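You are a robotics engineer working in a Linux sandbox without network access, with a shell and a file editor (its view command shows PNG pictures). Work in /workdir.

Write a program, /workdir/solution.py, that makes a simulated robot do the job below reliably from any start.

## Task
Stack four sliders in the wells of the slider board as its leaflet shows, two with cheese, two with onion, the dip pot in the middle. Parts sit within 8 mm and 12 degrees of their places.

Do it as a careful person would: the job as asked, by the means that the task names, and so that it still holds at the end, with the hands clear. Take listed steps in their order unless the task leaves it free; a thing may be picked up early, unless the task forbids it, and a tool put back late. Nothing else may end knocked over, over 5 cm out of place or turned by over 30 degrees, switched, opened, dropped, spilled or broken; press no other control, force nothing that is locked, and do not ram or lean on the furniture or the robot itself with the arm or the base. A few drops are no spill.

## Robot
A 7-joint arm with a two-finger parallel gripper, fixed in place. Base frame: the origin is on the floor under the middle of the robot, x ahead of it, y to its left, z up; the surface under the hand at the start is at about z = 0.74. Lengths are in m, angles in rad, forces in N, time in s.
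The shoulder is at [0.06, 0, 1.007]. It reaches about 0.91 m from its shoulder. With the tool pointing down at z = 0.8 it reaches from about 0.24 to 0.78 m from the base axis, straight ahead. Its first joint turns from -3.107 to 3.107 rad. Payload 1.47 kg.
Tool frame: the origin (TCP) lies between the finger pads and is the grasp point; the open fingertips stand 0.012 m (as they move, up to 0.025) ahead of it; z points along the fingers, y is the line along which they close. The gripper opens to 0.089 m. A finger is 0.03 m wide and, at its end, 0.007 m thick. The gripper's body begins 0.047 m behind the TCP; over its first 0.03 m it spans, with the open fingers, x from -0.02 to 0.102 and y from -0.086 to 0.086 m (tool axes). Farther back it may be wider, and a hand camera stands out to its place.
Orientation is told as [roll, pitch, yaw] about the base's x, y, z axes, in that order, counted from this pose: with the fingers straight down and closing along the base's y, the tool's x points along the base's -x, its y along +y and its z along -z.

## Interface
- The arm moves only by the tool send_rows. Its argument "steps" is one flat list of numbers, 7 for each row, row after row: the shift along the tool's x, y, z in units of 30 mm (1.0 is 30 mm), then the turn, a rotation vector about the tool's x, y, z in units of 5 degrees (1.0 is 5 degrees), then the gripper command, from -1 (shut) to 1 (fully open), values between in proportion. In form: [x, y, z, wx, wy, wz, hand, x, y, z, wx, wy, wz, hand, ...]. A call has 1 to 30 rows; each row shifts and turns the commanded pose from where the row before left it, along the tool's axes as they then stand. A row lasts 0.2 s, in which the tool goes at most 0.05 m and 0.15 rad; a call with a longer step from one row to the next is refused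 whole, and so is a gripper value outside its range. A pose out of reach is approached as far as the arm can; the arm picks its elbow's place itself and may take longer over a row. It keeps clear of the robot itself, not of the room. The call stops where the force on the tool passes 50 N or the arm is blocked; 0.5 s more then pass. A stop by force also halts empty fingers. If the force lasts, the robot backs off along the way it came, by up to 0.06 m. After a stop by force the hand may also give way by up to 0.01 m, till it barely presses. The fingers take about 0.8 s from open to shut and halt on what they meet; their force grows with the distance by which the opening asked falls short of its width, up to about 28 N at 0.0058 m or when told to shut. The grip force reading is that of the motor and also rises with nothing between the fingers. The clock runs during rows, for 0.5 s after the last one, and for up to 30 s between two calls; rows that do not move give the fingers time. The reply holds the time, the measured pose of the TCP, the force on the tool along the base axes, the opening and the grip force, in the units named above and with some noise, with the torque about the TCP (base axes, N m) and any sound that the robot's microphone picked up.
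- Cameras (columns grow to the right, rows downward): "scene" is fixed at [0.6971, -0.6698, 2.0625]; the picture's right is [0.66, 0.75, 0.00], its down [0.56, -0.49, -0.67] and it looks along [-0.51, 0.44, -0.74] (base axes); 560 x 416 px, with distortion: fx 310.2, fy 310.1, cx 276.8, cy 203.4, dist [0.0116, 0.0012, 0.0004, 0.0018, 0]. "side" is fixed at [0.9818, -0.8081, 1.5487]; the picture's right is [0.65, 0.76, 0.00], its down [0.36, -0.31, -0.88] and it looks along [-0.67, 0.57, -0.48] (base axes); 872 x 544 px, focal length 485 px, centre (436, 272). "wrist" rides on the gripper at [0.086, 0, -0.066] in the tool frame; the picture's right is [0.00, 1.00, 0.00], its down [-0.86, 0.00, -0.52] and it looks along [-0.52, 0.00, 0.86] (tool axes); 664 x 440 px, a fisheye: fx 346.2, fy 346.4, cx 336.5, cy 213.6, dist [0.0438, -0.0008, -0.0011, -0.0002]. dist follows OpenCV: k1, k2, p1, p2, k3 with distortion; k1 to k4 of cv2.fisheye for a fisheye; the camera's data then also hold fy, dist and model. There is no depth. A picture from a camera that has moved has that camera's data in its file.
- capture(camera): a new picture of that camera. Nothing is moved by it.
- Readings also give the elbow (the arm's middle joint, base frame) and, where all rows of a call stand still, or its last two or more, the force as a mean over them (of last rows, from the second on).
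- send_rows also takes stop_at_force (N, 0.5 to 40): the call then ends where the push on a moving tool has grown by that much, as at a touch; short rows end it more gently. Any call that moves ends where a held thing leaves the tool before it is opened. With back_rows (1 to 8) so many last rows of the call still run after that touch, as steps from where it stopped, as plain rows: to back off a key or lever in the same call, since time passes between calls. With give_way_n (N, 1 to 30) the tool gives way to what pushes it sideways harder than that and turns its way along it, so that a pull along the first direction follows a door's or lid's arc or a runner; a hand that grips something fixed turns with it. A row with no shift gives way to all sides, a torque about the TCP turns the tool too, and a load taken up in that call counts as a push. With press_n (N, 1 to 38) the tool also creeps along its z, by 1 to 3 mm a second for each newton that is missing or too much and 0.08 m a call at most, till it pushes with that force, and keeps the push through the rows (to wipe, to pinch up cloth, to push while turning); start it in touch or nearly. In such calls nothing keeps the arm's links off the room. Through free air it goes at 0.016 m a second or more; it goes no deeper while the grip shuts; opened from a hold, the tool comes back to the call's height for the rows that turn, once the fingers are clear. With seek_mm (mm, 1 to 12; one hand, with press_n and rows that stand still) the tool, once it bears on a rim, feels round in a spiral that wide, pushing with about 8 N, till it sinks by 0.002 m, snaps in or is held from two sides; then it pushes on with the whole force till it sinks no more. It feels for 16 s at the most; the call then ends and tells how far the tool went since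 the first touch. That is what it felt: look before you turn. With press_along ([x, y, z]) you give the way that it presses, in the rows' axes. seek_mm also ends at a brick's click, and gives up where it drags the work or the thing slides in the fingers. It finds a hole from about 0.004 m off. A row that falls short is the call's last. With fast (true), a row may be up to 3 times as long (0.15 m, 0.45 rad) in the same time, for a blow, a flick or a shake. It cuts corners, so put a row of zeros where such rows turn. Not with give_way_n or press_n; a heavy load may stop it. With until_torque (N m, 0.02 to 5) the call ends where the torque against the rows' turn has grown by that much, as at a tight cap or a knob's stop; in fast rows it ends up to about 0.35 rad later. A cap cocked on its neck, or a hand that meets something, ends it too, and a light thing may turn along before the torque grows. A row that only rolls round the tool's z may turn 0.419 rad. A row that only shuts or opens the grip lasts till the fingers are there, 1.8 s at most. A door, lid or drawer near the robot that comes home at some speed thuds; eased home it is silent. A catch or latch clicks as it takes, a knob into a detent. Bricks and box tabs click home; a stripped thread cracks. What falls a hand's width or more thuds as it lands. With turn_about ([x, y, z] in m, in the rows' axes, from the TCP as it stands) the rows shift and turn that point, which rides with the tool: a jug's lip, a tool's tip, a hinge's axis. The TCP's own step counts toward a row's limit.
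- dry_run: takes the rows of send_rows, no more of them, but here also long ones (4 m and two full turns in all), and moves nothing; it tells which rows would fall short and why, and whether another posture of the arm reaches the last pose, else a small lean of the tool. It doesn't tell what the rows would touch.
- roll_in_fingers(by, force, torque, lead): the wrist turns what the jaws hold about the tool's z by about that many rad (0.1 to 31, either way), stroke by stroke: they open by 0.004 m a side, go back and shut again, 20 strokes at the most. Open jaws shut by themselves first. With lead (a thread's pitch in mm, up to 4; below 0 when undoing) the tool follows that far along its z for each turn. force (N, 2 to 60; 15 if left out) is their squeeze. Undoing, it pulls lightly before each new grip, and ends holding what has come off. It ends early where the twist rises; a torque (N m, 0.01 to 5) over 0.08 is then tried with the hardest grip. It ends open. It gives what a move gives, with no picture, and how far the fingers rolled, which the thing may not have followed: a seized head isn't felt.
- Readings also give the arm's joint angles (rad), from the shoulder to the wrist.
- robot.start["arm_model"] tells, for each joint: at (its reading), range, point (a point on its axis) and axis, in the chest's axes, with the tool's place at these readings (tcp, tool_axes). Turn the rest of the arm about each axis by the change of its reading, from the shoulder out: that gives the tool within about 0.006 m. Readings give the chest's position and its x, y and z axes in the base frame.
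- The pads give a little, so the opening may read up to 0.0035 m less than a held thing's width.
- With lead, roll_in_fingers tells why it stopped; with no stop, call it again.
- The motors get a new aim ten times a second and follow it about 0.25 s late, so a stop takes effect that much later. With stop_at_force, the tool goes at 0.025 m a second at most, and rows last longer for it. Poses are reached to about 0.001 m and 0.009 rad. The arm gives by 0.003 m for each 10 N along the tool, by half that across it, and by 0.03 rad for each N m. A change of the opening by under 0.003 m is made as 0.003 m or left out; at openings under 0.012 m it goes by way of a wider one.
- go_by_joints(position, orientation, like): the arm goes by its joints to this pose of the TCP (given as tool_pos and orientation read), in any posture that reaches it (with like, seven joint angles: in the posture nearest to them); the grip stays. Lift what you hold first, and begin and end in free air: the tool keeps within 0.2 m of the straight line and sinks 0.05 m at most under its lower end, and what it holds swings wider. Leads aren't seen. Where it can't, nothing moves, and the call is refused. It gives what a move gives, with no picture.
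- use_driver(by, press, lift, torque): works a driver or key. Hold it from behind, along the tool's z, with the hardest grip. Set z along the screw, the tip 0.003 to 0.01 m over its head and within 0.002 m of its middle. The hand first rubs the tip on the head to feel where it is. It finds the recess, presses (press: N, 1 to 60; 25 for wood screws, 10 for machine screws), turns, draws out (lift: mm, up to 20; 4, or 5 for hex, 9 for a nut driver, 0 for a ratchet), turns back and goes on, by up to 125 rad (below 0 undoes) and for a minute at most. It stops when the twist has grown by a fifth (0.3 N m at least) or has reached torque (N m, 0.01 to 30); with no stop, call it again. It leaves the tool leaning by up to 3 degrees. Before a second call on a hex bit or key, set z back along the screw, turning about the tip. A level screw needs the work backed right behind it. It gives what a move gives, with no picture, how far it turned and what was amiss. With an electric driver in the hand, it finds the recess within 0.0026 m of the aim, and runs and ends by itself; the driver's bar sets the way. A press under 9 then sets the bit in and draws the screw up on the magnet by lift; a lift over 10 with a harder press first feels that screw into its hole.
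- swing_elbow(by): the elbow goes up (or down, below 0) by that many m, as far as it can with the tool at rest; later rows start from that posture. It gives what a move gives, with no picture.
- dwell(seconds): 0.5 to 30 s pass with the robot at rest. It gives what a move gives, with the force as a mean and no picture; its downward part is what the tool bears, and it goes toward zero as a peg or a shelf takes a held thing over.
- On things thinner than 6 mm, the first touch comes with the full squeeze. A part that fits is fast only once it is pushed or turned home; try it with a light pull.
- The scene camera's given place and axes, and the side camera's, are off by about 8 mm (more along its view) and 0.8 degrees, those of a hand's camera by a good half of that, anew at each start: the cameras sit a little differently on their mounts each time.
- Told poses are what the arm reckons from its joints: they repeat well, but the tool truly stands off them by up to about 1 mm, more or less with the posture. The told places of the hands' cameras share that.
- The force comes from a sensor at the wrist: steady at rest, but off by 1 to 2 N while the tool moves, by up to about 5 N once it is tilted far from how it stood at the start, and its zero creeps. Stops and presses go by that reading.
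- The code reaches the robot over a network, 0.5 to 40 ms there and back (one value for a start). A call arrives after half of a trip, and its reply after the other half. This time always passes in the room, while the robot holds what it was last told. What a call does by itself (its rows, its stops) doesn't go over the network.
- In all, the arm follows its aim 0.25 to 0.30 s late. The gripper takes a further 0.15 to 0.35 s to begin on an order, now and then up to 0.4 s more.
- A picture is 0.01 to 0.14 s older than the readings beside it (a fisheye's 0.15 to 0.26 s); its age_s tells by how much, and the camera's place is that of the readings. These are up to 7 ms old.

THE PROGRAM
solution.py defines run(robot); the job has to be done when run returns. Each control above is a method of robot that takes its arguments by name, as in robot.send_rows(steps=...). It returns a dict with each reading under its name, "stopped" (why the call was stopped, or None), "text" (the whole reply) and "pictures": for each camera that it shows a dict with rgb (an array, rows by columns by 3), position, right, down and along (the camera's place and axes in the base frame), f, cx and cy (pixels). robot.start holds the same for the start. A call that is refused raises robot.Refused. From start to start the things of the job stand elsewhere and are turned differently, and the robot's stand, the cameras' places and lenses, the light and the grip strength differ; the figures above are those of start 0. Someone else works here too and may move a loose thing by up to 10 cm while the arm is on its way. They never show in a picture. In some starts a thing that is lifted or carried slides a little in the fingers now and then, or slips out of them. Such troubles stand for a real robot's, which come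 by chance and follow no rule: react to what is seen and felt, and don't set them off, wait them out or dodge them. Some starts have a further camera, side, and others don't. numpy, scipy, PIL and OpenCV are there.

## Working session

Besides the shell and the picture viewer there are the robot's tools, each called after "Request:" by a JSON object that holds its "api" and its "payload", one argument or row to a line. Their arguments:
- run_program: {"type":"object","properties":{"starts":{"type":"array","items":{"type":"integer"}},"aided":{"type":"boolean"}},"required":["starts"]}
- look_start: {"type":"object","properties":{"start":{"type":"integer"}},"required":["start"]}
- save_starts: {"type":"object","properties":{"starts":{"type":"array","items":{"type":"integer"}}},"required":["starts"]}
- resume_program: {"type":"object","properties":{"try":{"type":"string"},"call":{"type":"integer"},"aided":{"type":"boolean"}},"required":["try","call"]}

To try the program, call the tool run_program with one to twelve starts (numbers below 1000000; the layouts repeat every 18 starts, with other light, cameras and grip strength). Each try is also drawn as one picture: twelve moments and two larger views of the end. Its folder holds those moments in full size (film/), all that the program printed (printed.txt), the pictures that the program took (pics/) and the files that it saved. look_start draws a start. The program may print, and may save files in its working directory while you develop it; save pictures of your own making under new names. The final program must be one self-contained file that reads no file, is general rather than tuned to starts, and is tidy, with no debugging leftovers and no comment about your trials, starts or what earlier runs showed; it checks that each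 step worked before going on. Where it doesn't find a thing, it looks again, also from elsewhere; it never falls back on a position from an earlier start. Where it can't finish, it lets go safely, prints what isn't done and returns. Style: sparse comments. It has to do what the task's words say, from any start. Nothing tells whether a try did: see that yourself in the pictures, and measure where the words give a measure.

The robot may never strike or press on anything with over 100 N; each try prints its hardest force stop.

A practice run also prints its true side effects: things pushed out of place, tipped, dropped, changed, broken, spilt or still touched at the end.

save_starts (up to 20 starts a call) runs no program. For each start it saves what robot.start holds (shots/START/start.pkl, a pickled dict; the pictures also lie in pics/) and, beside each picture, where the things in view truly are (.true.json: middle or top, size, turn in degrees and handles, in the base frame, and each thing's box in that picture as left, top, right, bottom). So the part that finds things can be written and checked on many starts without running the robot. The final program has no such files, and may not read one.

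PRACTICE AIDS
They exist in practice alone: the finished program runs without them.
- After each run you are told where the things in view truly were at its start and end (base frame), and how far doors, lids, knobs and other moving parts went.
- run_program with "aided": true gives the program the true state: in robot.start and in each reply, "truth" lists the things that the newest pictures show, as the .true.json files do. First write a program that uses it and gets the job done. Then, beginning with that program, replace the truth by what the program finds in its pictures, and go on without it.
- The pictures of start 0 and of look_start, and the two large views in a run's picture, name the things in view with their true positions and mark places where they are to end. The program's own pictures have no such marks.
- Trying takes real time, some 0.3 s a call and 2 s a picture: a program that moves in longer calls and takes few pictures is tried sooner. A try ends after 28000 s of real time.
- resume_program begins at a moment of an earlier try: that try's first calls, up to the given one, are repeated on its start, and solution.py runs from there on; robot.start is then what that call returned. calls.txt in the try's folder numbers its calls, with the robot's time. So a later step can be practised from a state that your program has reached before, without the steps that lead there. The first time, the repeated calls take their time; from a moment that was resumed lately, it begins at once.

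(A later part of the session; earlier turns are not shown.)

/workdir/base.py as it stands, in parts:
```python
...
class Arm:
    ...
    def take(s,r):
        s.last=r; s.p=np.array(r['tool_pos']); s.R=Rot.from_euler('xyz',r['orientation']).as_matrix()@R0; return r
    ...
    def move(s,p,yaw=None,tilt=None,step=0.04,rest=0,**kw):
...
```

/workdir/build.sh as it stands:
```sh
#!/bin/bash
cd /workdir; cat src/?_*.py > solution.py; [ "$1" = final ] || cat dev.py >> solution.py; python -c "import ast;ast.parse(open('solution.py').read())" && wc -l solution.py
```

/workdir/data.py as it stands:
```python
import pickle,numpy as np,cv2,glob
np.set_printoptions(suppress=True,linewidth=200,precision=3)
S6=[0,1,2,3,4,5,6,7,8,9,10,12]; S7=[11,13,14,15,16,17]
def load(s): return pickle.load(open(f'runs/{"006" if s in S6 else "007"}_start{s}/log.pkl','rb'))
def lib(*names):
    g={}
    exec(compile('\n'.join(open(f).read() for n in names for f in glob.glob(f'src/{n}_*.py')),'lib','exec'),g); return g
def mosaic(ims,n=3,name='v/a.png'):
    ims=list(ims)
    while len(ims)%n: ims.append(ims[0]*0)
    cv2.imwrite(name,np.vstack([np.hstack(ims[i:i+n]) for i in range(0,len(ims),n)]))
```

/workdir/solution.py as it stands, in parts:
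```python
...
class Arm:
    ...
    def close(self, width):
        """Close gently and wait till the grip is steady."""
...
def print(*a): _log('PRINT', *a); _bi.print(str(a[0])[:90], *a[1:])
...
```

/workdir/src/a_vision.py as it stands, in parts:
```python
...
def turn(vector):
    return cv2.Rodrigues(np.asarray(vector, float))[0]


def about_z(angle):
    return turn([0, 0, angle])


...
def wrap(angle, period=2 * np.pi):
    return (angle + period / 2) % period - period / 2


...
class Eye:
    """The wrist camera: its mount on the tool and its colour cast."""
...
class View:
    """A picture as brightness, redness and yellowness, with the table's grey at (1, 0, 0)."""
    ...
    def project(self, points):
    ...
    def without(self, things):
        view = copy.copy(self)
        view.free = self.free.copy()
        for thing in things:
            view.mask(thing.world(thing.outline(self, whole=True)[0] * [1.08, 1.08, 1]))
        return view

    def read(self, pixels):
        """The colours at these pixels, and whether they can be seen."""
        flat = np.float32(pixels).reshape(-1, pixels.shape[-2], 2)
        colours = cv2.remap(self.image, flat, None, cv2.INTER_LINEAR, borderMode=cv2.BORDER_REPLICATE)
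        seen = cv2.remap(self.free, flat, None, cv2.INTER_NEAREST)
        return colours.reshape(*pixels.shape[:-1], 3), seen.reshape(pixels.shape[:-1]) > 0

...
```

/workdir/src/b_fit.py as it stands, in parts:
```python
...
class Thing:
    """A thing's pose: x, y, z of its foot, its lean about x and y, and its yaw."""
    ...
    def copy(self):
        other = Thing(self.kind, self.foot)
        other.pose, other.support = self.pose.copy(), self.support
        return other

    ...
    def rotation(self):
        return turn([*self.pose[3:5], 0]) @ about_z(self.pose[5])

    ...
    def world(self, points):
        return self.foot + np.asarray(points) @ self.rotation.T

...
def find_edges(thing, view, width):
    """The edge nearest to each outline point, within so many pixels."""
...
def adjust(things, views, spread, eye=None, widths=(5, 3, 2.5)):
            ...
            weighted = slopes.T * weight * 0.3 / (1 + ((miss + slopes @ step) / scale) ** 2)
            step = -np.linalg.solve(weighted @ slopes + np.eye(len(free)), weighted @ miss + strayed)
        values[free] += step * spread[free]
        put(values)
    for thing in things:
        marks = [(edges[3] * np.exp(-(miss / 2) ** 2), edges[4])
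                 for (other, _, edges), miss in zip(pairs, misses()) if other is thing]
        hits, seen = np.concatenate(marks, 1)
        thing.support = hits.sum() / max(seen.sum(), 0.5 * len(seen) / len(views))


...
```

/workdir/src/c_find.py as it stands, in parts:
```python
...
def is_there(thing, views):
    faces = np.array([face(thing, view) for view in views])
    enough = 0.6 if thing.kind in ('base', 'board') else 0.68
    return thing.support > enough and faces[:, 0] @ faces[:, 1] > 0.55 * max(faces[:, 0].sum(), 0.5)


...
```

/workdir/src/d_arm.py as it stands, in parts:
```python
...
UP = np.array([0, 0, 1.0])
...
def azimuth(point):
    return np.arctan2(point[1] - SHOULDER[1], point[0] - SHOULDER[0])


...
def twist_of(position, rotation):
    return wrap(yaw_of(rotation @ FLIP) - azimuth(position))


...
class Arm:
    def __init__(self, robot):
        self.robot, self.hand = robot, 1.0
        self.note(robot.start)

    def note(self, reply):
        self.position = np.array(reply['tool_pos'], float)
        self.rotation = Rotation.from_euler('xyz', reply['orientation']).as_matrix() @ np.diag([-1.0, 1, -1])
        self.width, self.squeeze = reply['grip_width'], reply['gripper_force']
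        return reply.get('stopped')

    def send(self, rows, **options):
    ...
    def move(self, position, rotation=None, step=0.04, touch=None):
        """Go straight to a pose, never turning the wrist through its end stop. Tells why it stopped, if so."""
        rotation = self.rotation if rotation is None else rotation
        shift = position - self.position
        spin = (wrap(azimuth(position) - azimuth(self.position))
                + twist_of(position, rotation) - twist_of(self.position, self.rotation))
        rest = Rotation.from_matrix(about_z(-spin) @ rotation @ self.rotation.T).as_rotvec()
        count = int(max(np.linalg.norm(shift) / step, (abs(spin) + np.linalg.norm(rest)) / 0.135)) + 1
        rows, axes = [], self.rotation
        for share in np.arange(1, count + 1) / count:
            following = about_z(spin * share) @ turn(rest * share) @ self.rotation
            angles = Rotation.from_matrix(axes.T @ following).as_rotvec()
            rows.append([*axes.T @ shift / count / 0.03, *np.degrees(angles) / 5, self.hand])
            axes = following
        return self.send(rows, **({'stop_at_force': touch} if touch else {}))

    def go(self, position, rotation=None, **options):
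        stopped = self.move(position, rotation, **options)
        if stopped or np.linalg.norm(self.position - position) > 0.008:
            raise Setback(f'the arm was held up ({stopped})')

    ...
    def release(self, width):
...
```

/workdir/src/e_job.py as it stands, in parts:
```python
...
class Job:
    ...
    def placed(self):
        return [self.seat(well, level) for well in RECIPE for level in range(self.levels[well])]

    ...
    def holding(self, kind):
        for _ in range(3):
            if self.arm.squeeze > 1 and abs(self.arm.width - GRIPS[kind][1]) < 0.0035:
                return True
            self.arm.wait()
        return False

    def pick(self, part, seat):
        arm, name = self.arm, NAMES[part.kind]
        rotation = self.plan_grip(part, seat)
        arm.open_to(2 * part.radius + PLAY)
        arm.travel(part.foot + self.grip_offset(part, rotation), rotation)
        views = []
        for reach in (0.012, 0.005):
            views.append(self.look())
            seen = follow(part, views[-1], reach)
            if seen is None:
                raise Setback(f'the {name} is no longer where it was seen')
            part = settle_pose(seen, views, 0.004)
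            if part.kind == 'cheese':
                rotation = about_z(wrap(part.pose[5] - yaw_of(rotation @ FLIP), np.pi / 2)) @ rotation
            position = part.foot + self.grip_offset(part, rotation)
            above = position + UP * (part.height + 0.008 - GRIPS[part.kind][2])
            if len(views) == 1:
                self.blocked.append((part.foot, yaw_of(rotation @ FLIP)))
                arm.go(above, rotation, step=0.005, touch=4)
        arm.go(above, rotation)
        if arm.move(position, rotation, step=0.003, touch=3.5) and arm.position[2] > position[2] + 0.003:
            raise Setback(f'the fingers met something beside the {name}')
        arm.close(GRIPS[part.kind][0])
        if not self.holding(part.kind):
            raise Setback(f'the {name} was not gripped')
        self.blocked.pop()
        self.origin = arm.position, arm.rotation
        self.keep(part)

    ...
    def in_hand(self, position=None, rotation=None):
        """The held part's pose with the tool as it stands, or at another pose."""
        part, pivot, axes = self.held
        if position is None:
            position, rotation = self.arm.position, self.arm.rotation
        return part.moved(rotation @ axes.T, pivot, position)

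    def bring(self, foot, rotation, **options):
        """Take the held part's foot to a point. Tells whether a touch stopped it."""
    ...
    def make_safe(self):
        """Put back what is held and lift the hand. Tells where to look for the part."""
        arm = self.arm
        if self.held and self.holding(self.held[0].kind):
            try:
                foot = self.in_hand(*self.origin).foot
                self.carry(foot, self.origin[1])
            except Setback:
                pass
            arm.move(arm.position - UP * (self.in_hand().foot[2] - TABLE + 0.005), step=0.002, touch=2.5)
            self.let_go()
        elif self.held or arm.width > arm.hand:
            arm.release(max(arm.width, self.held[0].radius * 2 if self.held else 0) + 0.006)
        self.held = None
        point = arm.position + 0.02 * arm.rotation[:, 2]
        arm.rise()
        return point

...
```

```bash
cd /workdir; sed -n '56,84p' runs/011_start3/trace.txt | cut -c1-190; grep -v "^ *[0-9.]*    \." runs/011_start3/trace.txt | cut -c1-150 | sed -n '100,125p' | grep -v STOCK; cat > rp.py <<'E'
from data import *
G=lib('a','b','c','d','e'); globals().update(G)
def views(run):
    M=pickle.load(open(f'runs/{run}/views.pkl','rb')); fs=[f for f in sorted(glob.glob(f'runs/{run}/pics/*wrist.png'),key=lambda f:int(f.split('/')[-1].split('_')[0]))][1:]
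    assert len(fs)==len(M),(len(fs),len(M))
    def get(i):
        m=M[i]; pic=dict(m['pic'],rgb=cv2.imread(fs[i])[:,:,::-1].copy()); eye=Eye(pic,m['p'],m['R']); eye.place,eye.axes,eye.error=M[-1]['eye']
        v=View(pic,eye,m['p'],m['R'],m['w'],m['cast']); v.m=m; return v
    return M,get
def mk(kind,pose): t=Thing(kind,[0,0,0]); t.pose[:]=pose; return t
def draw(v,things=(),txt='',k=1):
    im=v.picture['rgb'][:,:,::-1].copy(); im[v.free==0]=im[v.free==0]//2+np.uint8([60,0,0]); im=cv2.resize(im,None,fx=k,fy=k,interpolation=cv2.INTER_CUBIC)
    for t in things:
        P,px,n,w,seen=find_edges(t,v,2.5); q=v.project(t.world(P))
        for a,b,ww,s in zip(q,px,w,seen):
            if s: cv2.circle(im,tuple(np.round((a+.5)*k-.5).astype(int)),1,(0,255,0) if ww*np.exp(-(np.linalg.norm(a-b)/2)**2)>.5 else (0,0,255),-1)
    cv2.putText(im,txt,(4,16),0,0.55,(0,255,0),1); return im
def job(m):
    j=Job.__new__(Job); j.board=mk('board',m['board']); j.levels=m['levels']; j.loose=[mk(*x) for x in m['loose']]; return j
E
python - <<'E'
from rp import *
M,get=views('011_start3'); ims=[]
for i in (12,13,18,19,22,26):
    v=get(i); j=job(v.m); h=[mk(*v.m['held'])] if v.m['held'] else []
    ims.append(draw(v.without(j.placed()+j.loose+h),[j.board],str(i)))
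mosaic(ims)
E
```

```text
  47.6    . 36 [0.1561, 0.3184, 0.8804] [0.0, -0.004, -1.86] F [0.0, -0.2, -0.1] w 0.05 0.0 q6 0.84 q7 -0.13 
  47.6 PIC 11
  47.6 follow pot [156.2, 318.6, 739.4] lean 0.0 sup 0.98 ERR [-0.8, -1.4, -0.6] tilt 0
  47.6 settle_pose pot [156.3, 318.8, 739.6] lean 0.0 sup 0.98 ERR [-0.7, -1.2, -0.4] tilt 0
  52.3    . 38 [0.1554, 0.3186, 0.8024] [-0.004, 0.005, -1.861] F [0.0, -0.4, 0.0] w 0.05 0.1 q6 0.53 q7 -0.08 
  53.3    . 39 [0.1554, 0.3186, 0.8024] [-0.004, 0.005, -1.861] F [0.0, -0.1, 0.2] w 0.05 0.0 q6 0.53 q7 -0.08 
  53.3 PIC 12
  53.3 follow pot [156.3, 318.9, 740.0] lean 0.0 sup 0.86 ERR [-0.7, -1.1, -0.0] tilt 0
  53.3 settle_pose pot [156.3, 318.9, 739.9] lean 0.0 sup 0.92 ERR [-0.7, -1.1, -0.1] tilt 0
  54.1    . 41 [0.1554, 0.3185, 0.8023] [0.005, 0.0, -1.86] F [0.0, -0.2, 0.0] w 0.05 0.0 q6 0.54 q7 -0.07 
  56.5    . 42 [0.1574, 0.3193, 0.7762] [0.0, -0.007, -1.862] F [0.1, -0.1, 0.0] w 0.05 0.1 q6 0.44 q7 -0.02 
  58.0    . 43 [0.1575, 0.3193, 0.7763] [0.0, -0.007, -1.862] F [0.0, -0.3, 0.4] w 0.0352 6.5 q6 0.44 q7 -0.02 
  59.1    . 44 [0.1575, 0.3193, 0.7763] [0.0, -0.007, -1.862] F [0.1, -0.2, 0.4] w 0.0352 7.1 q6 0.44 q7 -0.02 
  60.1    . 45 [0.1575, 0.3193, 0.7763] [0.0, -0.007, -1.862] F [-0.1, -0.2, 0.4] w 0.0352 7.1 q6 0.44 q7 -0.02 
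  60.1 GRIPPED 0.0352 7.1
  60.1 PLACE (0, 0) pot [330.7, 435.2, 751.5] lean 0.0 sup 0.00 ERR [173.7, 116.2, 11.5] tilt 0
  61.6    . 46 [0.1563, 0.319, 0.8092] [0.0, -0.004, -1.862] F [0.2, -0.1, 0.2] w 0.0325 0.0 q6 0.57 q7 -0.08 stopped in row 3: the held thing left the tool; the commanded pose is 
  62.6    . 47 [0.1563, 0.3191, 0.8093] [0.0, -0.004, -1.862] F [0.1, 0.0, 0.0] w 0.0325 0.1 q6 0.57 q7 -0.08 
  63.6    . 48 [0.1563, 0.3191, 0.8092] [0.0, -0.004, -1.862] F [0.1, -0.1, 0.1] w 0.0325 0.0 q6 0.57 q7 -0.08 
  64.6    . 49 [0.1564, 0.319, 0.8092] [0.0, -0.004, -1.862] F [0.1, -0.3, 0.1] w 0.0325 0.0 q6 0.57 q7 -0.08 
  64.6 PRINT Trying again: the dip pot slipped out of the fingers.
  65.7    . 50 [0.1563, 0.319, 0.8092] [0.0, -0.004, -1.862] F [0.1, -0.1, 0.0] w 0.0325 0.0 q6 0.57 q7 -0.08 
  66.7    . 51 [0.1563, 0.319, 0.8092] [0.0, -0.004, -1.862] F [-0.1, 0.0, 0.2] w 0.0325 0.0 q6 0.57 q7 -0.08 
  67.7    . 52 [0.1563, 0.3191, 0.8092] [0.0, -0.004, -1.862] F [0.3, 0.0, 0.1] w 0.0325 0.0 q6 0.57 q7 -0.08 
  68.8    . 53 [0.1563, 0.319, 0.8092] [0.0, -0.004, -1.862] F [0.0, 0.0, 0.2] w 0.0425 0.1 q6 0.57 q7 -0.08 
  69.8    . 54 [0.1564, 0.319, 0.8092] [0.0, -0.004, -1.862] F [0.3, 0.0, 0.1] w 0.0425 0.0 q6 0.57 q7 -0.08 
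  71.2    . 55 [0.1566, 0.3187, 0.8807] [0.0, -0.002, -1.862] F [-0.1, 0.0, 0.0] w 0.0425 0.1 q6 0.84 q7 -0.13 
  72.9    . 56 [0.2345, 0.3407, 0.936] [0.0, 0.073, -2.038] F [-0.1, -0.2, 0.0] w 0.0887 0.1 q6 0.92 q7 -0.09 
  73.9    . 57 [0.2344, 0.3407, 0.9361] [0.0, 0.073, -2.038] F [0.0, -0.1, 0.0] w 0.0887 0.0 q6 0.92 q7 -0.09 
 144.4 PIC 23
 144.4 follow board [330.8, 435.1, 739.5] lean 0.0 sup 0.99 ERR [-1.2, 0.1, 0.0] tilt 0 dyaw -0.2
 144.4 follow pot [330.5, 434.4, 751.6] lean 0.2 sup 0.98 ERR [-0.5, -0.5, -0.4] tilt 0
 144.4 follow base [405.2, 427.3, 751.3] lean 0.5 sup 0.80 ERR [-0.8, -0.6, -0.7] tilt 0
 144.4 PICK base [186.7, 530.1, 743.0] lean 0.0 sup 0.71 ERR [-1.3, -0.9, -1.0] tilt 0
 144.4 PLAN twist 0 tilt 0 gap 11.3
 147.3 PIC 24
 147.3 follow base [187.0, 530.3, 743.5] lean 0.0 sup 0.92 ERR [-1.0, -0.7, -0.5] tilt 0
 147.3 settle_pose base [187.0, 530.3, 743.5] lean 0.0 sup 0.92 ERR [-1.0, -0.7, -0.5] tilt 0
 152.5 PIC 25
 152.5 follow base [187.0, 530.3, 743.5] lean 0.0 sup 0.88 ERR [-1.0, -0.7, -0.5] tilt 0
 152.5 settle_pose base [187.0, 530.3, 743.5] lean 0.0 sup 0.90 ERR [-1.0, -0.7, -0.5] tilt 0
 159.3 GRIPPED 0.0553 3.2
 159.3 PLACE (-1, -1) base [322.8, 362.0, 751.5] lean 0.0 sup 0.00 ERR [-83.2, -66.0, -0.5] tilt 0
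 165.4 HOLD0 base [323.0, 362.4, 765.7] lean 0.3 sup 0.90 ERR [-1.1, -0.5, -0.3] tilt 0
 166.4 PIC 26
 166.4 follow None board [330.8, 435.1, 739.5] lean 0.0 sup 0.99 ERR [-1.2, 0.1, 0.0] tilt 0 dyaw -0.2
 166.4 PRINT Trying again: the board is no longer where it was seen.
 176.4 LETGO base [186.4, 530.6, 743.1] lean 0.5 sup 0.80 ERR [-0.7, -1.4, -0.9] tilt 0
 182.9 PIC 27
 185.3 PIC 28
```

View /workdir/v/a.png

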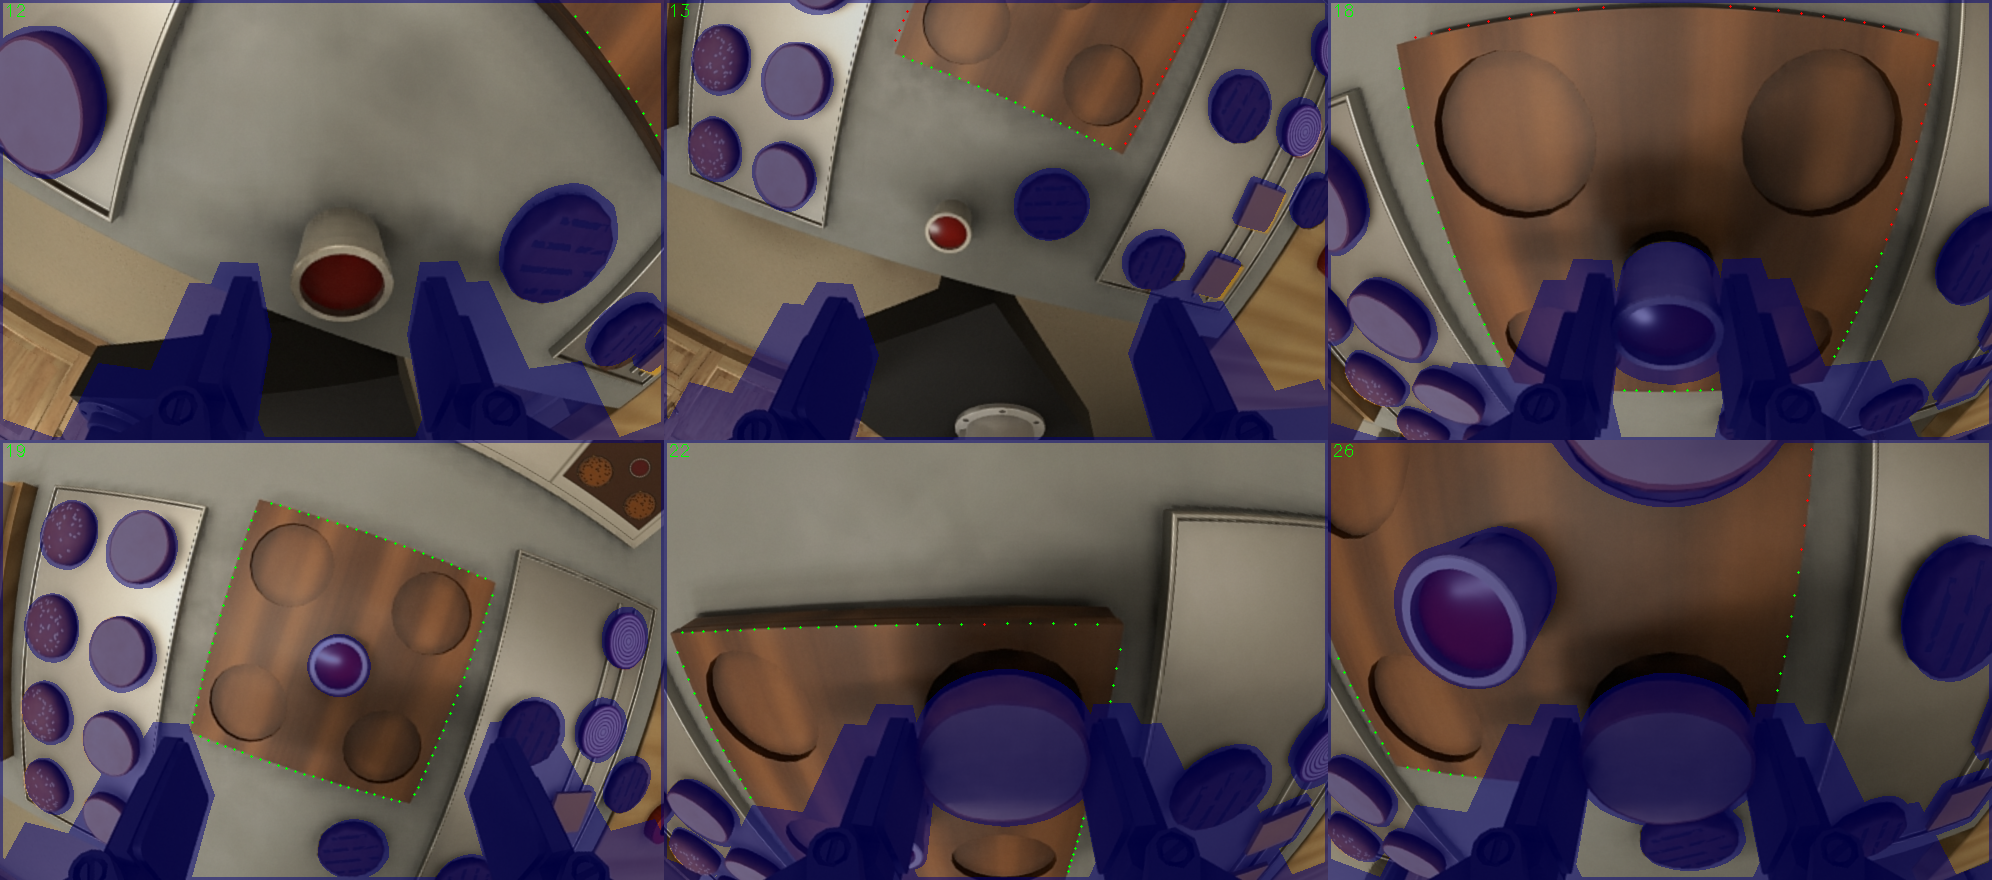

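```bash
cd /workdir; cat base.py > solution.py; cat >> solution.py <<'E'
def run(robot):
    a=Arm(robot); f=open('trace.txt','w')
    def rep(tag):
        print(tag,np.round((a.p-a.q[:3])*1000,1),np.round(Rot.from_matrix(a.R@a.cR.T).as_rotvec()*1000),np.round(a.last['joint angles'],3),file=f)
    for P in ([0.33,0.40,0.90],[0.45,0.5,0.9]):
        a.move(P,-135,5); rep('start')
        for d,n in (([0,0,-.02],2),([0,0,-.006],3),([.0005,0,0],5),([0,0,-.006],2),([0,-.001,-.006],2),([0,.001,-.006],2),([0,0,-.003],2)):
            for i in range(n): a.move(a.q[:3]+d,step=0.002 if abs(d[2])<.01 else .01); rep(str(d))
        a.take(robot.dwell(seconds=2)); rep('dwell')
    f.close()
E
```

```text
(no output)
```

Request:
{"api": "run_program", "payload": {
  "starts": [3],
  "aided": true
}}

```text
start 3: the program ran to its end; ended at 52 s after 40 calls; force stops 0; side effects: none; picture: runs/012_start3/film.png
truly, at the start (base frame, m): slider board middle [0.332, 0.435, 0.748], turned -141.0 degrees; dip pot middle [0.157, 0.32, 0.755], turned -54.0 degrees; bun base middle [0.066, 0.419, 0.752], turned 133.0 degrees; grilled patty middle [0.512, 0.164, 0.747], turned 137.0 degrees; cheese square middle [0.379, 0.138, 0.751], turned -45.0 degrees; bun top middle [0.009, 0.48, 0.756], turned 133.0 degrees; bun base middle [0.127, 0.475, 0.752], turned -157.0 degrees; grilled patty middle [0.32, 0.192, 0.751], turned 143.0 degrees; cheese square middle [0.437, 0.197, 0.751], turned -39.0 degrees; bun top middle [0.07, 0.537, 0.756], turned -177.0 degrees; bun base middle [0.188, 0.531, 0.752], turned -87.0 degrees; grilled patty middle [0.253, 0.288, 0.747], turned -115.0 degrees; onion slice middle [0.496, 0.256, 0.752], turned -33.0 degrees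; bun top middle [0.13, 0.593, 0.756], turned -127.0 degrees; bun base middle [0.248, 0.588, 0.752], turned -17.0 degrees; grilled patty middle [0.431, 0.3, 0.751], turned -53.0 degrees
truly, at the end (base frame, m): slider board middle [0.332, 0.435, 0.748], turned -141.0 degrees; dip pot middle [0.157, 0.32, 0.755], turned -54.0 degrees; bun base middle [0.066, 0.419, 0.752], turned 133.0 degrees; grilled patty middle [0.512, 0.164, 0.747], turned 137.0 degrees; cheese square middle [0.379, 0.138, 0.751], turned -45.0 degrees; bun top middle [0.009, 0.48, 0.756], turned 133.0 degrees; bun base middle [0.127, 0.475, 0.752], turned -157.0 degrees; grilled patty middle [0.32, 0.192, 0.751], turned 143.0 degrees; cheese square middle [0.437, 0.197, 0.751], turned -39.0 degrees; bun top middle [0.07, 0.537, 0.756], turned -177.0 degrees; bun base middle [0.188, 0.531, 0.752], turned -87.0 degrees; grilled patty middle [0.253, 0.288, 0.747], turned -115.0 degrees; onion slice middle [0.496, 0.256, 0.752], turned -33.0 degrees; bun top middle [0.13, 0.593, 0.756], turned -127.0 degrees; bun base middle [0.248, 0.588, 0.752], turned -17.0 degrees; grilled patty middle [0.431, 0.3, 0.751], turned -53.0 degrees
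```

```bash
cd /workdir; cat runs/012_start3/trace.txt
```

```text
start [-0.3  0.1 -0.5] [-2. -1. -2.] [ 0.764  0.066  0.223  2.192 -0.047  0.799  0.234]
[0, 0, -0.02] [-0.7  0.   0.2] [-0. -3.  0.] [ 0.764  0.098  0.223  2.217 -0.059  0.744  0.243]
[0, 0, -0.02] [-0.4 -0.2  0.4] [-0. -3.  0.] [ 0.764  0.134  0.222  2.236 -0.075  0.688  0.253]
[0, 0, -0.006] [-0.5 -0.4 -0.3] [-0. -3.  0.] [ 0.764  0.147  0.22   2.243 -0.082  0.67   0.258]
[0, 0, -0.006] [-0.4  0.   0.1] [-0. -3.  0.] [ 0.766  0.159  0.22   2.246 -0.087  0.654  0.262]
[0, 0, -0.006] [-0.4 -0.1  0.3] [-0. -3.  0.] [ 0.766  0.171  0.218  2.251 -0.093  0.639  0.267]
[0.0005, 0, 0] [ 0.7 -0.4  0.3] [-0. -3.  0.] [ 0.764  0.173  0.218  2.248 -0.093  0.639  0.264]
[0.0005, 0, 0] [ 0.  -0.4  0.3] [-0. -3.  0.] [ 0.764  0.173  0.218  2.248 -0.093  0.639  0.264]
[0.0005, 0, 0] [-0.5 -0.4  0.3] [-0. -3.  0.] [ 0.764  0.173  0.218  2.248 -0.093  0.639  0.264]
[0.0005, 0, 0] [ 0.5 -0.4  0.3] [-0. -3.  0.] [ 0.763  0.175  0.216  2.246 -0.093  0.639  0.262]
[0.0005, 0, 0] [-0.1 -0.5  0.3] [-0. -3.  0.] [ 0.763  0.175  0.216  2.246 -0.093  0.639  0.262]
[0, 0, -0.006] [-0.2  0.1  0.6] [-0. -3.  0.] [ 0.764  0.188  0.215  2.248 -0.099  0.625  0.267]
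[0, 0, -0.006] [-0.1  0.   0.6] [-0. -3.  0.] [ 0.764  0.202  0.213  2.253 -0.105  0.607  0.271]
[0, -0.001, -0.006] [0.7 0.4 0.7] [-0. -3.  0.] [ 0.764  0.213  0.211  2.257 -0.112  0.592  0.274]
[0, -0.001, -0.006] [ 1.  -0.2  0.8] [-0. -3.  0.] [ 0.764  0.223  0.209  2.264 -0.117  0.574  0.276]
[0, 0.001, -0.006] [0.5 0.  0.6] [-0. -3.  0.] [ 0.768  0.241  0.206  2.264 -0.124  0.559  0.284]
[0, 0.001, -0.006] [0.6 0.  0.3] [-0. -3.  0.] [ 0.77   0.257  0.204  2.262 -0.133  0.545  0.291]
[0, 0, -0.003] [ 0.7 -0.1  0.2] [-0. -3.  0.] [ 0.771  0.264  0.202  2.264 -0.136  0.534  0.293]
[0, 0, -0.003] [ 0.6 -0.1 -0.2] [-0. -3.  0.] [ 0.773  0.272  0.201  2.265 -0.14   0.527  0.297]
dwell [0.6 0.  0.2] [-0. -3.  0.] [ 0.773  0.272  0.201  2.265 -0.14   0.527  0.297]
start [ 0.2 -0.5 -0.2] [-0.  0.  0.] [ 0.763  0.557  0.19   1.504 -0.133  1.007  0.202]
[0, 0, -0.02] [0.4 0.1 0. ] [ 1. -1.  0.] [ 0.764  0.578  0.187  1.529 -0.14   0.96   0.208]
[0, 0, -0.02] [-0.1  0.4  0.1] [-0.  0.  0.] [ 0.794  0.599  0.15   1.55  -0.122  0.913  0.199]
[0, 0, -0.006] [ 0.4  0.1 -0.2] [ 1. -1.  0.] [ 0.792  0.607  0.148  1.557 -0.124  0.899  0.201]
[0, 0, -0.006] [0.5 0.4 0.4] [ 1. -1.  0.] [ 0.794  0.614  0.148  1.56  -0.126  0.887  0.201]
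[0, 0, -0.006] [0.6 0.4 0.4] [ 1. -1.  0.] [ 0.794  0.623  0.147  1.566 -0.127  0.874  0.202]
[0.0005, 0, 0] [1.3 0.  0.4] [ 1. -1.  0.] [ 0.792  0.625  0.147  1.56  -0.127  0.876  0.201]
[0.0005, 0, 0] [0.7 0.1 0.4] [ 1. -1.  0.] [ 0.792  0.625  0.147  1.56  -0.127  0.874  0.201]
[0.0005, 0, 0] [0.2 0.1 0.5] [ 1. -1.  0.] [ 0.792  0.625  0.147  1.56  -0.127  0.874  0.201]
[0.0005, 0, 0] [ 1.4 -0.1  0.6] [ 1. -1.  0.] [ 0.791  0.628  0.147  1.557 -0.127  0.878  0.199]
[0.0005, 0, 0] [ 0.7 -0.1  0.5] [ 1. -1.  0.] [ 0.791  0.628  0.147  1.557 -0.127  0.876  0.199]
[0, 0, -0.006] [0.6 0.3 0.1] [ 1. -1.  0.] [ 0.792  0.637  0.145  1.562 -0.129  0.864  0.201]
[0, 0, -0.006] [0.8 0.  0.3] [ 1. -1.  0.] [ 0.792  0.646  0.145  1.564 -0.131  0.852  0.201]
[0, -0.001, -0.006] [1.6 0.6 0.4] [ 1. -1.  0.] [ 0.791  0.654  0.143  1.569 -0.133  0.84   0.201]
[0, -0.001, -0.006] [1.3 0.3 0.4] [ 1. -1.  0.] [ 0.791  0.66   0.143  1.578 -0.134  0.824  0.201]
[0, 0.001, -0.006] [ 1.6 -0.5  0.4] [ 1. -1.  0.] [ 0.791  0.67   0.141  1.58  -0.136  0.813  0.202]
[0, 0.001, -0.006] [ 0.9 -0.4  0.4] [ 1. -1.  0.] [ 0.794  0.681  0.14   1.58  -0.138  0.801  0.206]
[0, 0, -0.003] [ 1.  -0.3  0.5] [ 1. -1.  0.] [ 0.794  0.688  0.14   1.58  -0.14   0.796  0.206]
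[0, 0, -0.003] [ 1.1 -0.1  0. ] [ 1. -1.  0.] [ 0.794  0.693  0.14   1.58  -0.14   0.789  0.208]
dwell [ 1.  -0.1  0.1] [ 1. -1.  0.] [ 0.794  0.693  0.14   1.58  -0.14   0.789  0.208]
```

```bash
cd /workdir; python - <<'E'
def sub(f,a,b):
    s=open(f).read(); assert s.count(a)==1,(f,a,s.count(a)); open(f,'w').write(s.replace(a,b))
f='src/d_arm.py'
sub(f,"""        self.note(robot.start)
""","""        self.note(robot.start)
        self.aim, self.aim_axes = self.position, self.rotation
""")
s=open(f).read(); i=s.index("        rotation = self.rotation if rotation is None"); j=s.index("    def go(")
s=s[:i]+"""        rotation = self.aim_axes if rotation is None else rotation
        shift = position - self.aim
        spin = (wrap(azimuth(position) - azimuth(self.aim))
                + twist_of(position, rotation) - twist_of(self.aim, self.aim_axes))
        rest = Rotation.from_matrix(about_z(-spin) @ rotation @ self.aim_axes.T).as_rotvec()
        count = int(max(np.linalg.norm(shift) / step, (abs(spin) + np.linalg.norm(rest)) / 0.135)) + 1
        rows, axes = [], self.aim_axes
        for share in np.arange(1, count + 1) / count:
            following = about_z(spin * share) @ turn(rest * share) @ self.aim_axes
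            angles = Rotation.from_matrix(axes.T @ following).as_rotvec()
            rows.append([*axes.T @ shift / count / 0.03, *np.degrees(angles) / 5, self.hand])
            axes = following
        stopped = self.send(rows, **({'stop_at_force': touch} if touch else {}))
        # The joints move in steps, so a reading tells only roughly where the arm now aims.
        trust = 1 if stopped or np.linalg.norm(self.position - position) > 0.004 else 0.5
        self.aim = position + trust * (self.position - position)
        self.aim_axes = turn(trust * Rotation.from_matrix(self.rotation @ rotation.T).as_rotvec()) @ rotation
        return stopped

"""+s[j:]
open(f,'w').write(s)
sub('src/b_fit.py',"0.5 * len(seen) / len(views))","(0.15 if thing.kind == 'board' else 0.5) * len(seen) / len(views))")
sub('src/c_find.py',"max(faces[:, 0].sum(), 0.5)","max(faces[:, 0].sum(), 0.1)")
f='src/e_job.py'
sub(f,"""            for _ in range(3):
                self.bring(foot + 0.008 * UP, rotation)
                if np.linalg.norm((self.in_hand().foot - foot)[:2]) < 0.0004:
                    break
""","""            self.bring(foot + 0.0075 * UP, rotation, step=0.003, touch=3)
""")
sub(f,"""        elif self.held or arm.width > arm.hand:
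            arm.release(max(arm.width, self.held[0].radius * 2 if self.held else 0) + 0.006)
""","""        elif arm.squeeze > 0.8:
            arm.release(arm.width + 0.01)
""")
sub(f,"""        arm.go(above, rotation)
""","""        if np.linalg.norm(arm.position - above) > 0.0015:
            arm.go(above, rotation)
""")
E
cat > tr.sh <<'E'
#!/bin/bash
grep -v "^ *[0-9.]*    \." /workdir/runs/$1/trace.txt | cut -c1-170
E
chmod +x tr.sh; ./build.sh
```

```text
991 solution.py
```

Request:
{"api": "run_program", "payload": {
  "starts": [3,0],
  "aided": true
}}

```text
start 3: the program ran to its end; ended at 879 s after 631 calls; force stops 0; side effects: none; picture: runs/013_start3/film.png
truly, at the start (base frame, m): slider board middle [0.332, 0.435, 0.748], turned -141.0 degrees; dip pot middle [0.157, 0.32, 0.755], turned -54.0 degrees; bun base middle [0.066, 0.419, 0.752], turned 133.0 degrees; grilled patty middle [0.512, 0.164, 0.747], turned 137.0 degrees; cheese square middle [0.379, 0.138, 0.751], turned -45.0 degrees; bun top middle [0.009, 0.48, 0.756], turned 133.0 degrees; bun base middle [0.127, 0.475, 0.752], turned -157.0 degrees; grilled patty middle [0.32, 0.192, 0.751], turned 143.0 degrees; cheese square middle [0.437, 0.197, 0.751], turned -39.0 degrees; bun top middle [0.07, 0.537, 0.756], turned -177.0 degrees; bun base middle [0.188, 0.531, 0.752], turned -87.0 degrees; grilled patty middle [0.253, 0.288, 0.747], turned -115.0 degrees; onion slice middle [0.496, 0.256, 0.752], turned -33.0 degrees; bun top middle [0.13, 0.593, 0.756], turned -127.0 degrees; bun base middle [0.248, 0.588, 0.752], turned -17.0 degrees; grilled patty middle [0.431, 0.3, 0.751], turned -53.0 degrees
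truly, at the end (base frame, m): slider board middle [0.332, 0.435, 0.748], turned -141.0 degrees; dip pot middle [0.331, 0.435, 0.767], turned -89.0 degrees; bun base middle [0.338, 0.507, 0.76], turned 127.0 degrees; grilled patty middle [0.406, 0.428, 0.775], turned 156.0 degrees; cheese square middle [0.379, 0.138, 0.751], turned -45.0 degrees; bun top middle [0.009, 0.48, 0.756], turned 133.0 degrees; bun base middle [0.325, 0.363, 0.76], turned 160.0 degrees; grilled patty middle [0.259, 0.443, 0.775], turned 145.0 degrees; cheese square middle [0.438, 0.197, 0.751], turned -39.0 degrees; bun top middle [0.07, 0.537, 0.756], turned -177.0 degrees; bun base middle [0.405, 0.428, 0.76], turned -126.0 degrees; grilled patty middle [0.34, 0.509, 0.775], turned -156.0 degrees; onion slice middle [0.496, 0.255, 0.752], turned -33.0 degrees; bun top middle [0.13, 0.593, 0.756], turned -127.0 degrees; bun base middle [0.259, 0.443, 0.76], turned -51.0 degrees; grilled patty middle [0.326, 0.363, 0.775], turned -39.0 degrees
Trying again: the board is no longer where it was seen.
Trying again: the board is no longer where it was seen.
Trying again: the board is no longer where it was seen.
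Trying again: the board is no longer where it was seen.
Trying again: the board is no longer where it was seen.
Trying again: the board is no longer where it was seen.
Trying again: the board is no longer where it was seen.
Trying again: the board is no longer where it was seen.
Trying again: the board is no longer where it was seen.
Trying again: the board is no longer where it was seen.
Stopping: a onion could not be placed.
Not done: 2 x onion, 2 x cheese, 4 x bun top

start 0: the program ran to its end; ended at 672 s after 505 calls; force stops 0; side effects: none; picture: runs/013_start0/film.png
truly, at the start (base frame, m): slider board middle [0.455, 0.466, 0.748], turned -46.0 degrees; dip pot middle [0.524, 0.59, 0.755], turned -137.0 degrees; bun base middle [0.215, 0.48, 0.752], turned 138.0 degrees; grilled patty middle [0.417, 0.209, 0.751], turned 136.0 degrees; cheese square middle [0.477, 0.151, 0.751], turned -44.0 degrees; bun top middle [0.167, 0.568, 0.756], turned -107.0 degrees; bun base middle [0.271, 0.542, 0.752], turned -152.0 degrees; grilled patty middle [0.475, 0.269, 0.751], turned 171.0 degrees; cheese square middle [0.535, 0.21, 0.751], turned -38.0 degrees; bun top middle [0.247, 0.383, 0.752], turned 52.0 degrees; bun base middle [0.326, 0.604, 0.752], turned -82.0 degrees; grilled patty middle [0.344, 0.345, 0.747], turned -94.0 degrees; onion slice middle [0.593, 0.269, 0.752], turned -32.0 degrees; bun top middle [0.263, 0.66, 0.756], turned -122.0 degrees; bun base middle [0.381, 0.665, 0.752], turned -12.0 degrees; grilled patty middle [0.597, 0.381, 0.751], turned -51.0 degrees
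truly, at the end (base frame, m): slider board middle [0.455, 0.467, 0.748], turned -46.0 degrees; dip pot middle [0.455, 0.466, 0.767], turned -145.0 degrees; bun base middle [0.382, 0.468, 0.76], turned 106.0 degrees; grilled patty middle [0.455, 0.394, 0.775], turned 150.0 degrees; cheese square middle [0.452, 0.392, 0.784], turned -46.0 degrees; bun top middle [0.383, 0.469, 0.799], turned -153.0 degrees; bun base middle [0.454, 0.392, 0.76], turned -173.0 degrees; grilled patty middle [0.529, 0.465, 0.775], turned -171.0 degrees; cheese square middle [0.381, 0.467, 0.784], turned -46.0 degrees; bun top middle [0.529, 0.466, 0.801], turned 32.0 degrees; bun base middle [0.529, 0.465, 0.76], turned -88.0 degrees; grilled patty middle [0.382, 0.468, 0.775], turned -100.0 degrees; onion slice middle [0.531, 0.467, 0.785], turned -14.0 degrees; bun top middle [0.454, 0.394, 0.799], turned -150.0 degrees; bun base middle [0.456, 0.541, 0.76], turned -62.0 degrees; grilled patty middle [0.457, 0.54, 0.775], turned -12.0 degrees
Trying again: the bun top slipped out of the fingers.
Done: four sliders and the dip pot are on the board.
```

```bash
cd /workdir; ./tr.sh 013_start3 | grep -B8 -m1 "follow None"; ./tr.sh 013_start0 | grep -E "PLAN|HOLD1|LETGO|PRINT|NOTSIT|CPU" | cut -c1-120 | awk '/PLAN/{printf "%s %s %s| ",$4,$6,$8} /HOLD1/{printf "%s lean %s sup %s E %s%s%s | ",$3,$8,$10,$12,$13,$14} /LETGO/{print $12,$13,$14,"tilt",$16} /PRINT|NOTSIT|CPU/{print}'; python - <<'E'
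from rp import *
M,get=views('013_start3'); ims=[]
idx=[i for i,m in enumerate(M) if m['held']]; print(idx)
for i in idx[5:11]:
    v=get(i); j=job(v.m); h=[mk(*v.m['held'])] if v.m['held'] else []
    ims.append(draw(v.without(j.placed()+j.loose+h),[j.board],str(i)))
mosaic(ims)
E
```

```text
 423.7 settle_pose onion [554.2, 313.9, 747.9] lean 0.0 sup 0.99 ERR [58.2, 58.9, -0.6] tilt 0
 429.3 PIC 72
 429.3 follow onion [553.9, 314.0, 747.2] lean 0.0 sup 0.94 ERR [57.9, 59.0, -1.3] tilt 0
 429.3 settle_pose onion [553.9, 313.9, 747.3] lean 0.0 sup 0.95 ERR [57.9, 58.9, -1.2] tilt 0
 436.3 GRIPPED 0.048 4.3
 436.3 PLACE (1, 1) onion [338.8, 508.3, 781.0] lean 0.0 sup 0.00 ERR [-157.2, 253.3, 32.5] tilt 0
 441.4 HOLD0 onion [338.3, 507.8, 795.3] lean 0.0 sup 0.95 ERR [-157.7, 252.8, 46.8] tilt 0
 442.4 PIC 73
 442.4 follow None board [330.6, 435.2, 739.0] lean 0.0 sup 0.99 ERR [-1.4, 0.2, -0.5] tilt 0 dyaw -0.4
0 14 25.4| pot lean 0.3 sup 0.89 E [-0.2,-0.2,2.0] | [-0.2, 0.1, 1.4] tilt 0
-15 2 6.3| base lean 0.5 sup 0.85 E [-0.8,-1.2,-0.0] | [-1.0, -0.6, 0.1] tilt 0
0 0 20.9| base lean 0.4 sup 0.87 E [-0.7,-1.0,-0.3] | [-0.5, -0.3, 0.2] tilt 0
0 0 26.2| base lean 1.8 sup 0.87 E [-0.9,-0.4,1.1] | [-0.6, -0.6, 0.8] tilt 2
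30 10 25.3| base lean 0.5 sup 0.86 E [-0.3,-0.7,0.1] | [-0.3, -0.5, 0.7] tilt 0
-30 0 10.2| patty lean 0.8 sup 0.76 E [-0.5,-0.3,-0.5] | [-0.9, -0.6, -0.2] tilt 0
0 0 9.6| patty lean 0.5 sup 0.76 E [-1.0,-0.4,-0.3] | [-1.0, -0.2, -0.1] tilt 0
0 0 17.3| patty lean 0.6 sup 0.86 E [-1.1,-0.8,-0.2] | [-0.7, -0.9, -0.0] tilt 0
0 0 9.5| patty lean 0.5 sup 0.85 E [-1.5,-0.8,-0.9] | [-1.8, -0.9, -1.2] tilt 0
0 2 40.3| onion lean 3.3 sup 0.80 E [-138.6,269.5,45.6] | [-137.2, 270.7, 31.2] tilt 0
0 0 34.3| onion lean 2.9 sup 0.80 E [-1.4,-1.6,-2.9] | [-1.3, -1.8, -2.1] tilt 3
28 0 43.2| cheese lean 4.6 sup 0.84 E [0.5,0.7,0.6] | [1.0, 0.6, 0.5] tilt 5
26 0 137.4| cheese lean 4.1 sup 0.82 E [1.3,0.6,0.2] | [1.3, 0.1, 0.4] tilt 4
0 0 79.8| top lean 1.3 sup 0.88 E [0.4,-1.1,0.7] | [-0.4, -0.9, 1.0] tilt 0
0 0 41.9| top lean 0.6 sup 0.91 E [-1.2,-0.0,0.7] | [-0.7, -0.7, 0.9] tilt 0
0 0 124.1| top lean 1.3 sup 0.94 E [-0.9,-0.7,1.0] | [-1.1, -0.8, 0.6] tilt 0
 564.0 NOTSIT (-1, 1)
 569.9 NOTSIT (-1, 1)
 569.9 NOTSIT (-1, 1)
0 0 17.1| top lean 0.9 sup 0.95 E [-0.8,-0.7,0.6] | [-1.2, -1.1, 0.6] tilt 0
0 18 122.8|  623.4 PRINT Trying again: the bun top slipped out of the fingers.
30 10 71.5| top lean 1.4 sup 0.92 E [72.2,70.8,16.7] | [73.4, 70.7, 2.5] tilt 0
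 671.9 PRINT Done: four sliders and the dip pot are on the board.
 671.9 CPU 13.027246811
[13, 17, 21, 25, 35, 39, 43, 47, 69, 73, 79, 85, 91, 97, 103, 109, 115, 121, 127]
```

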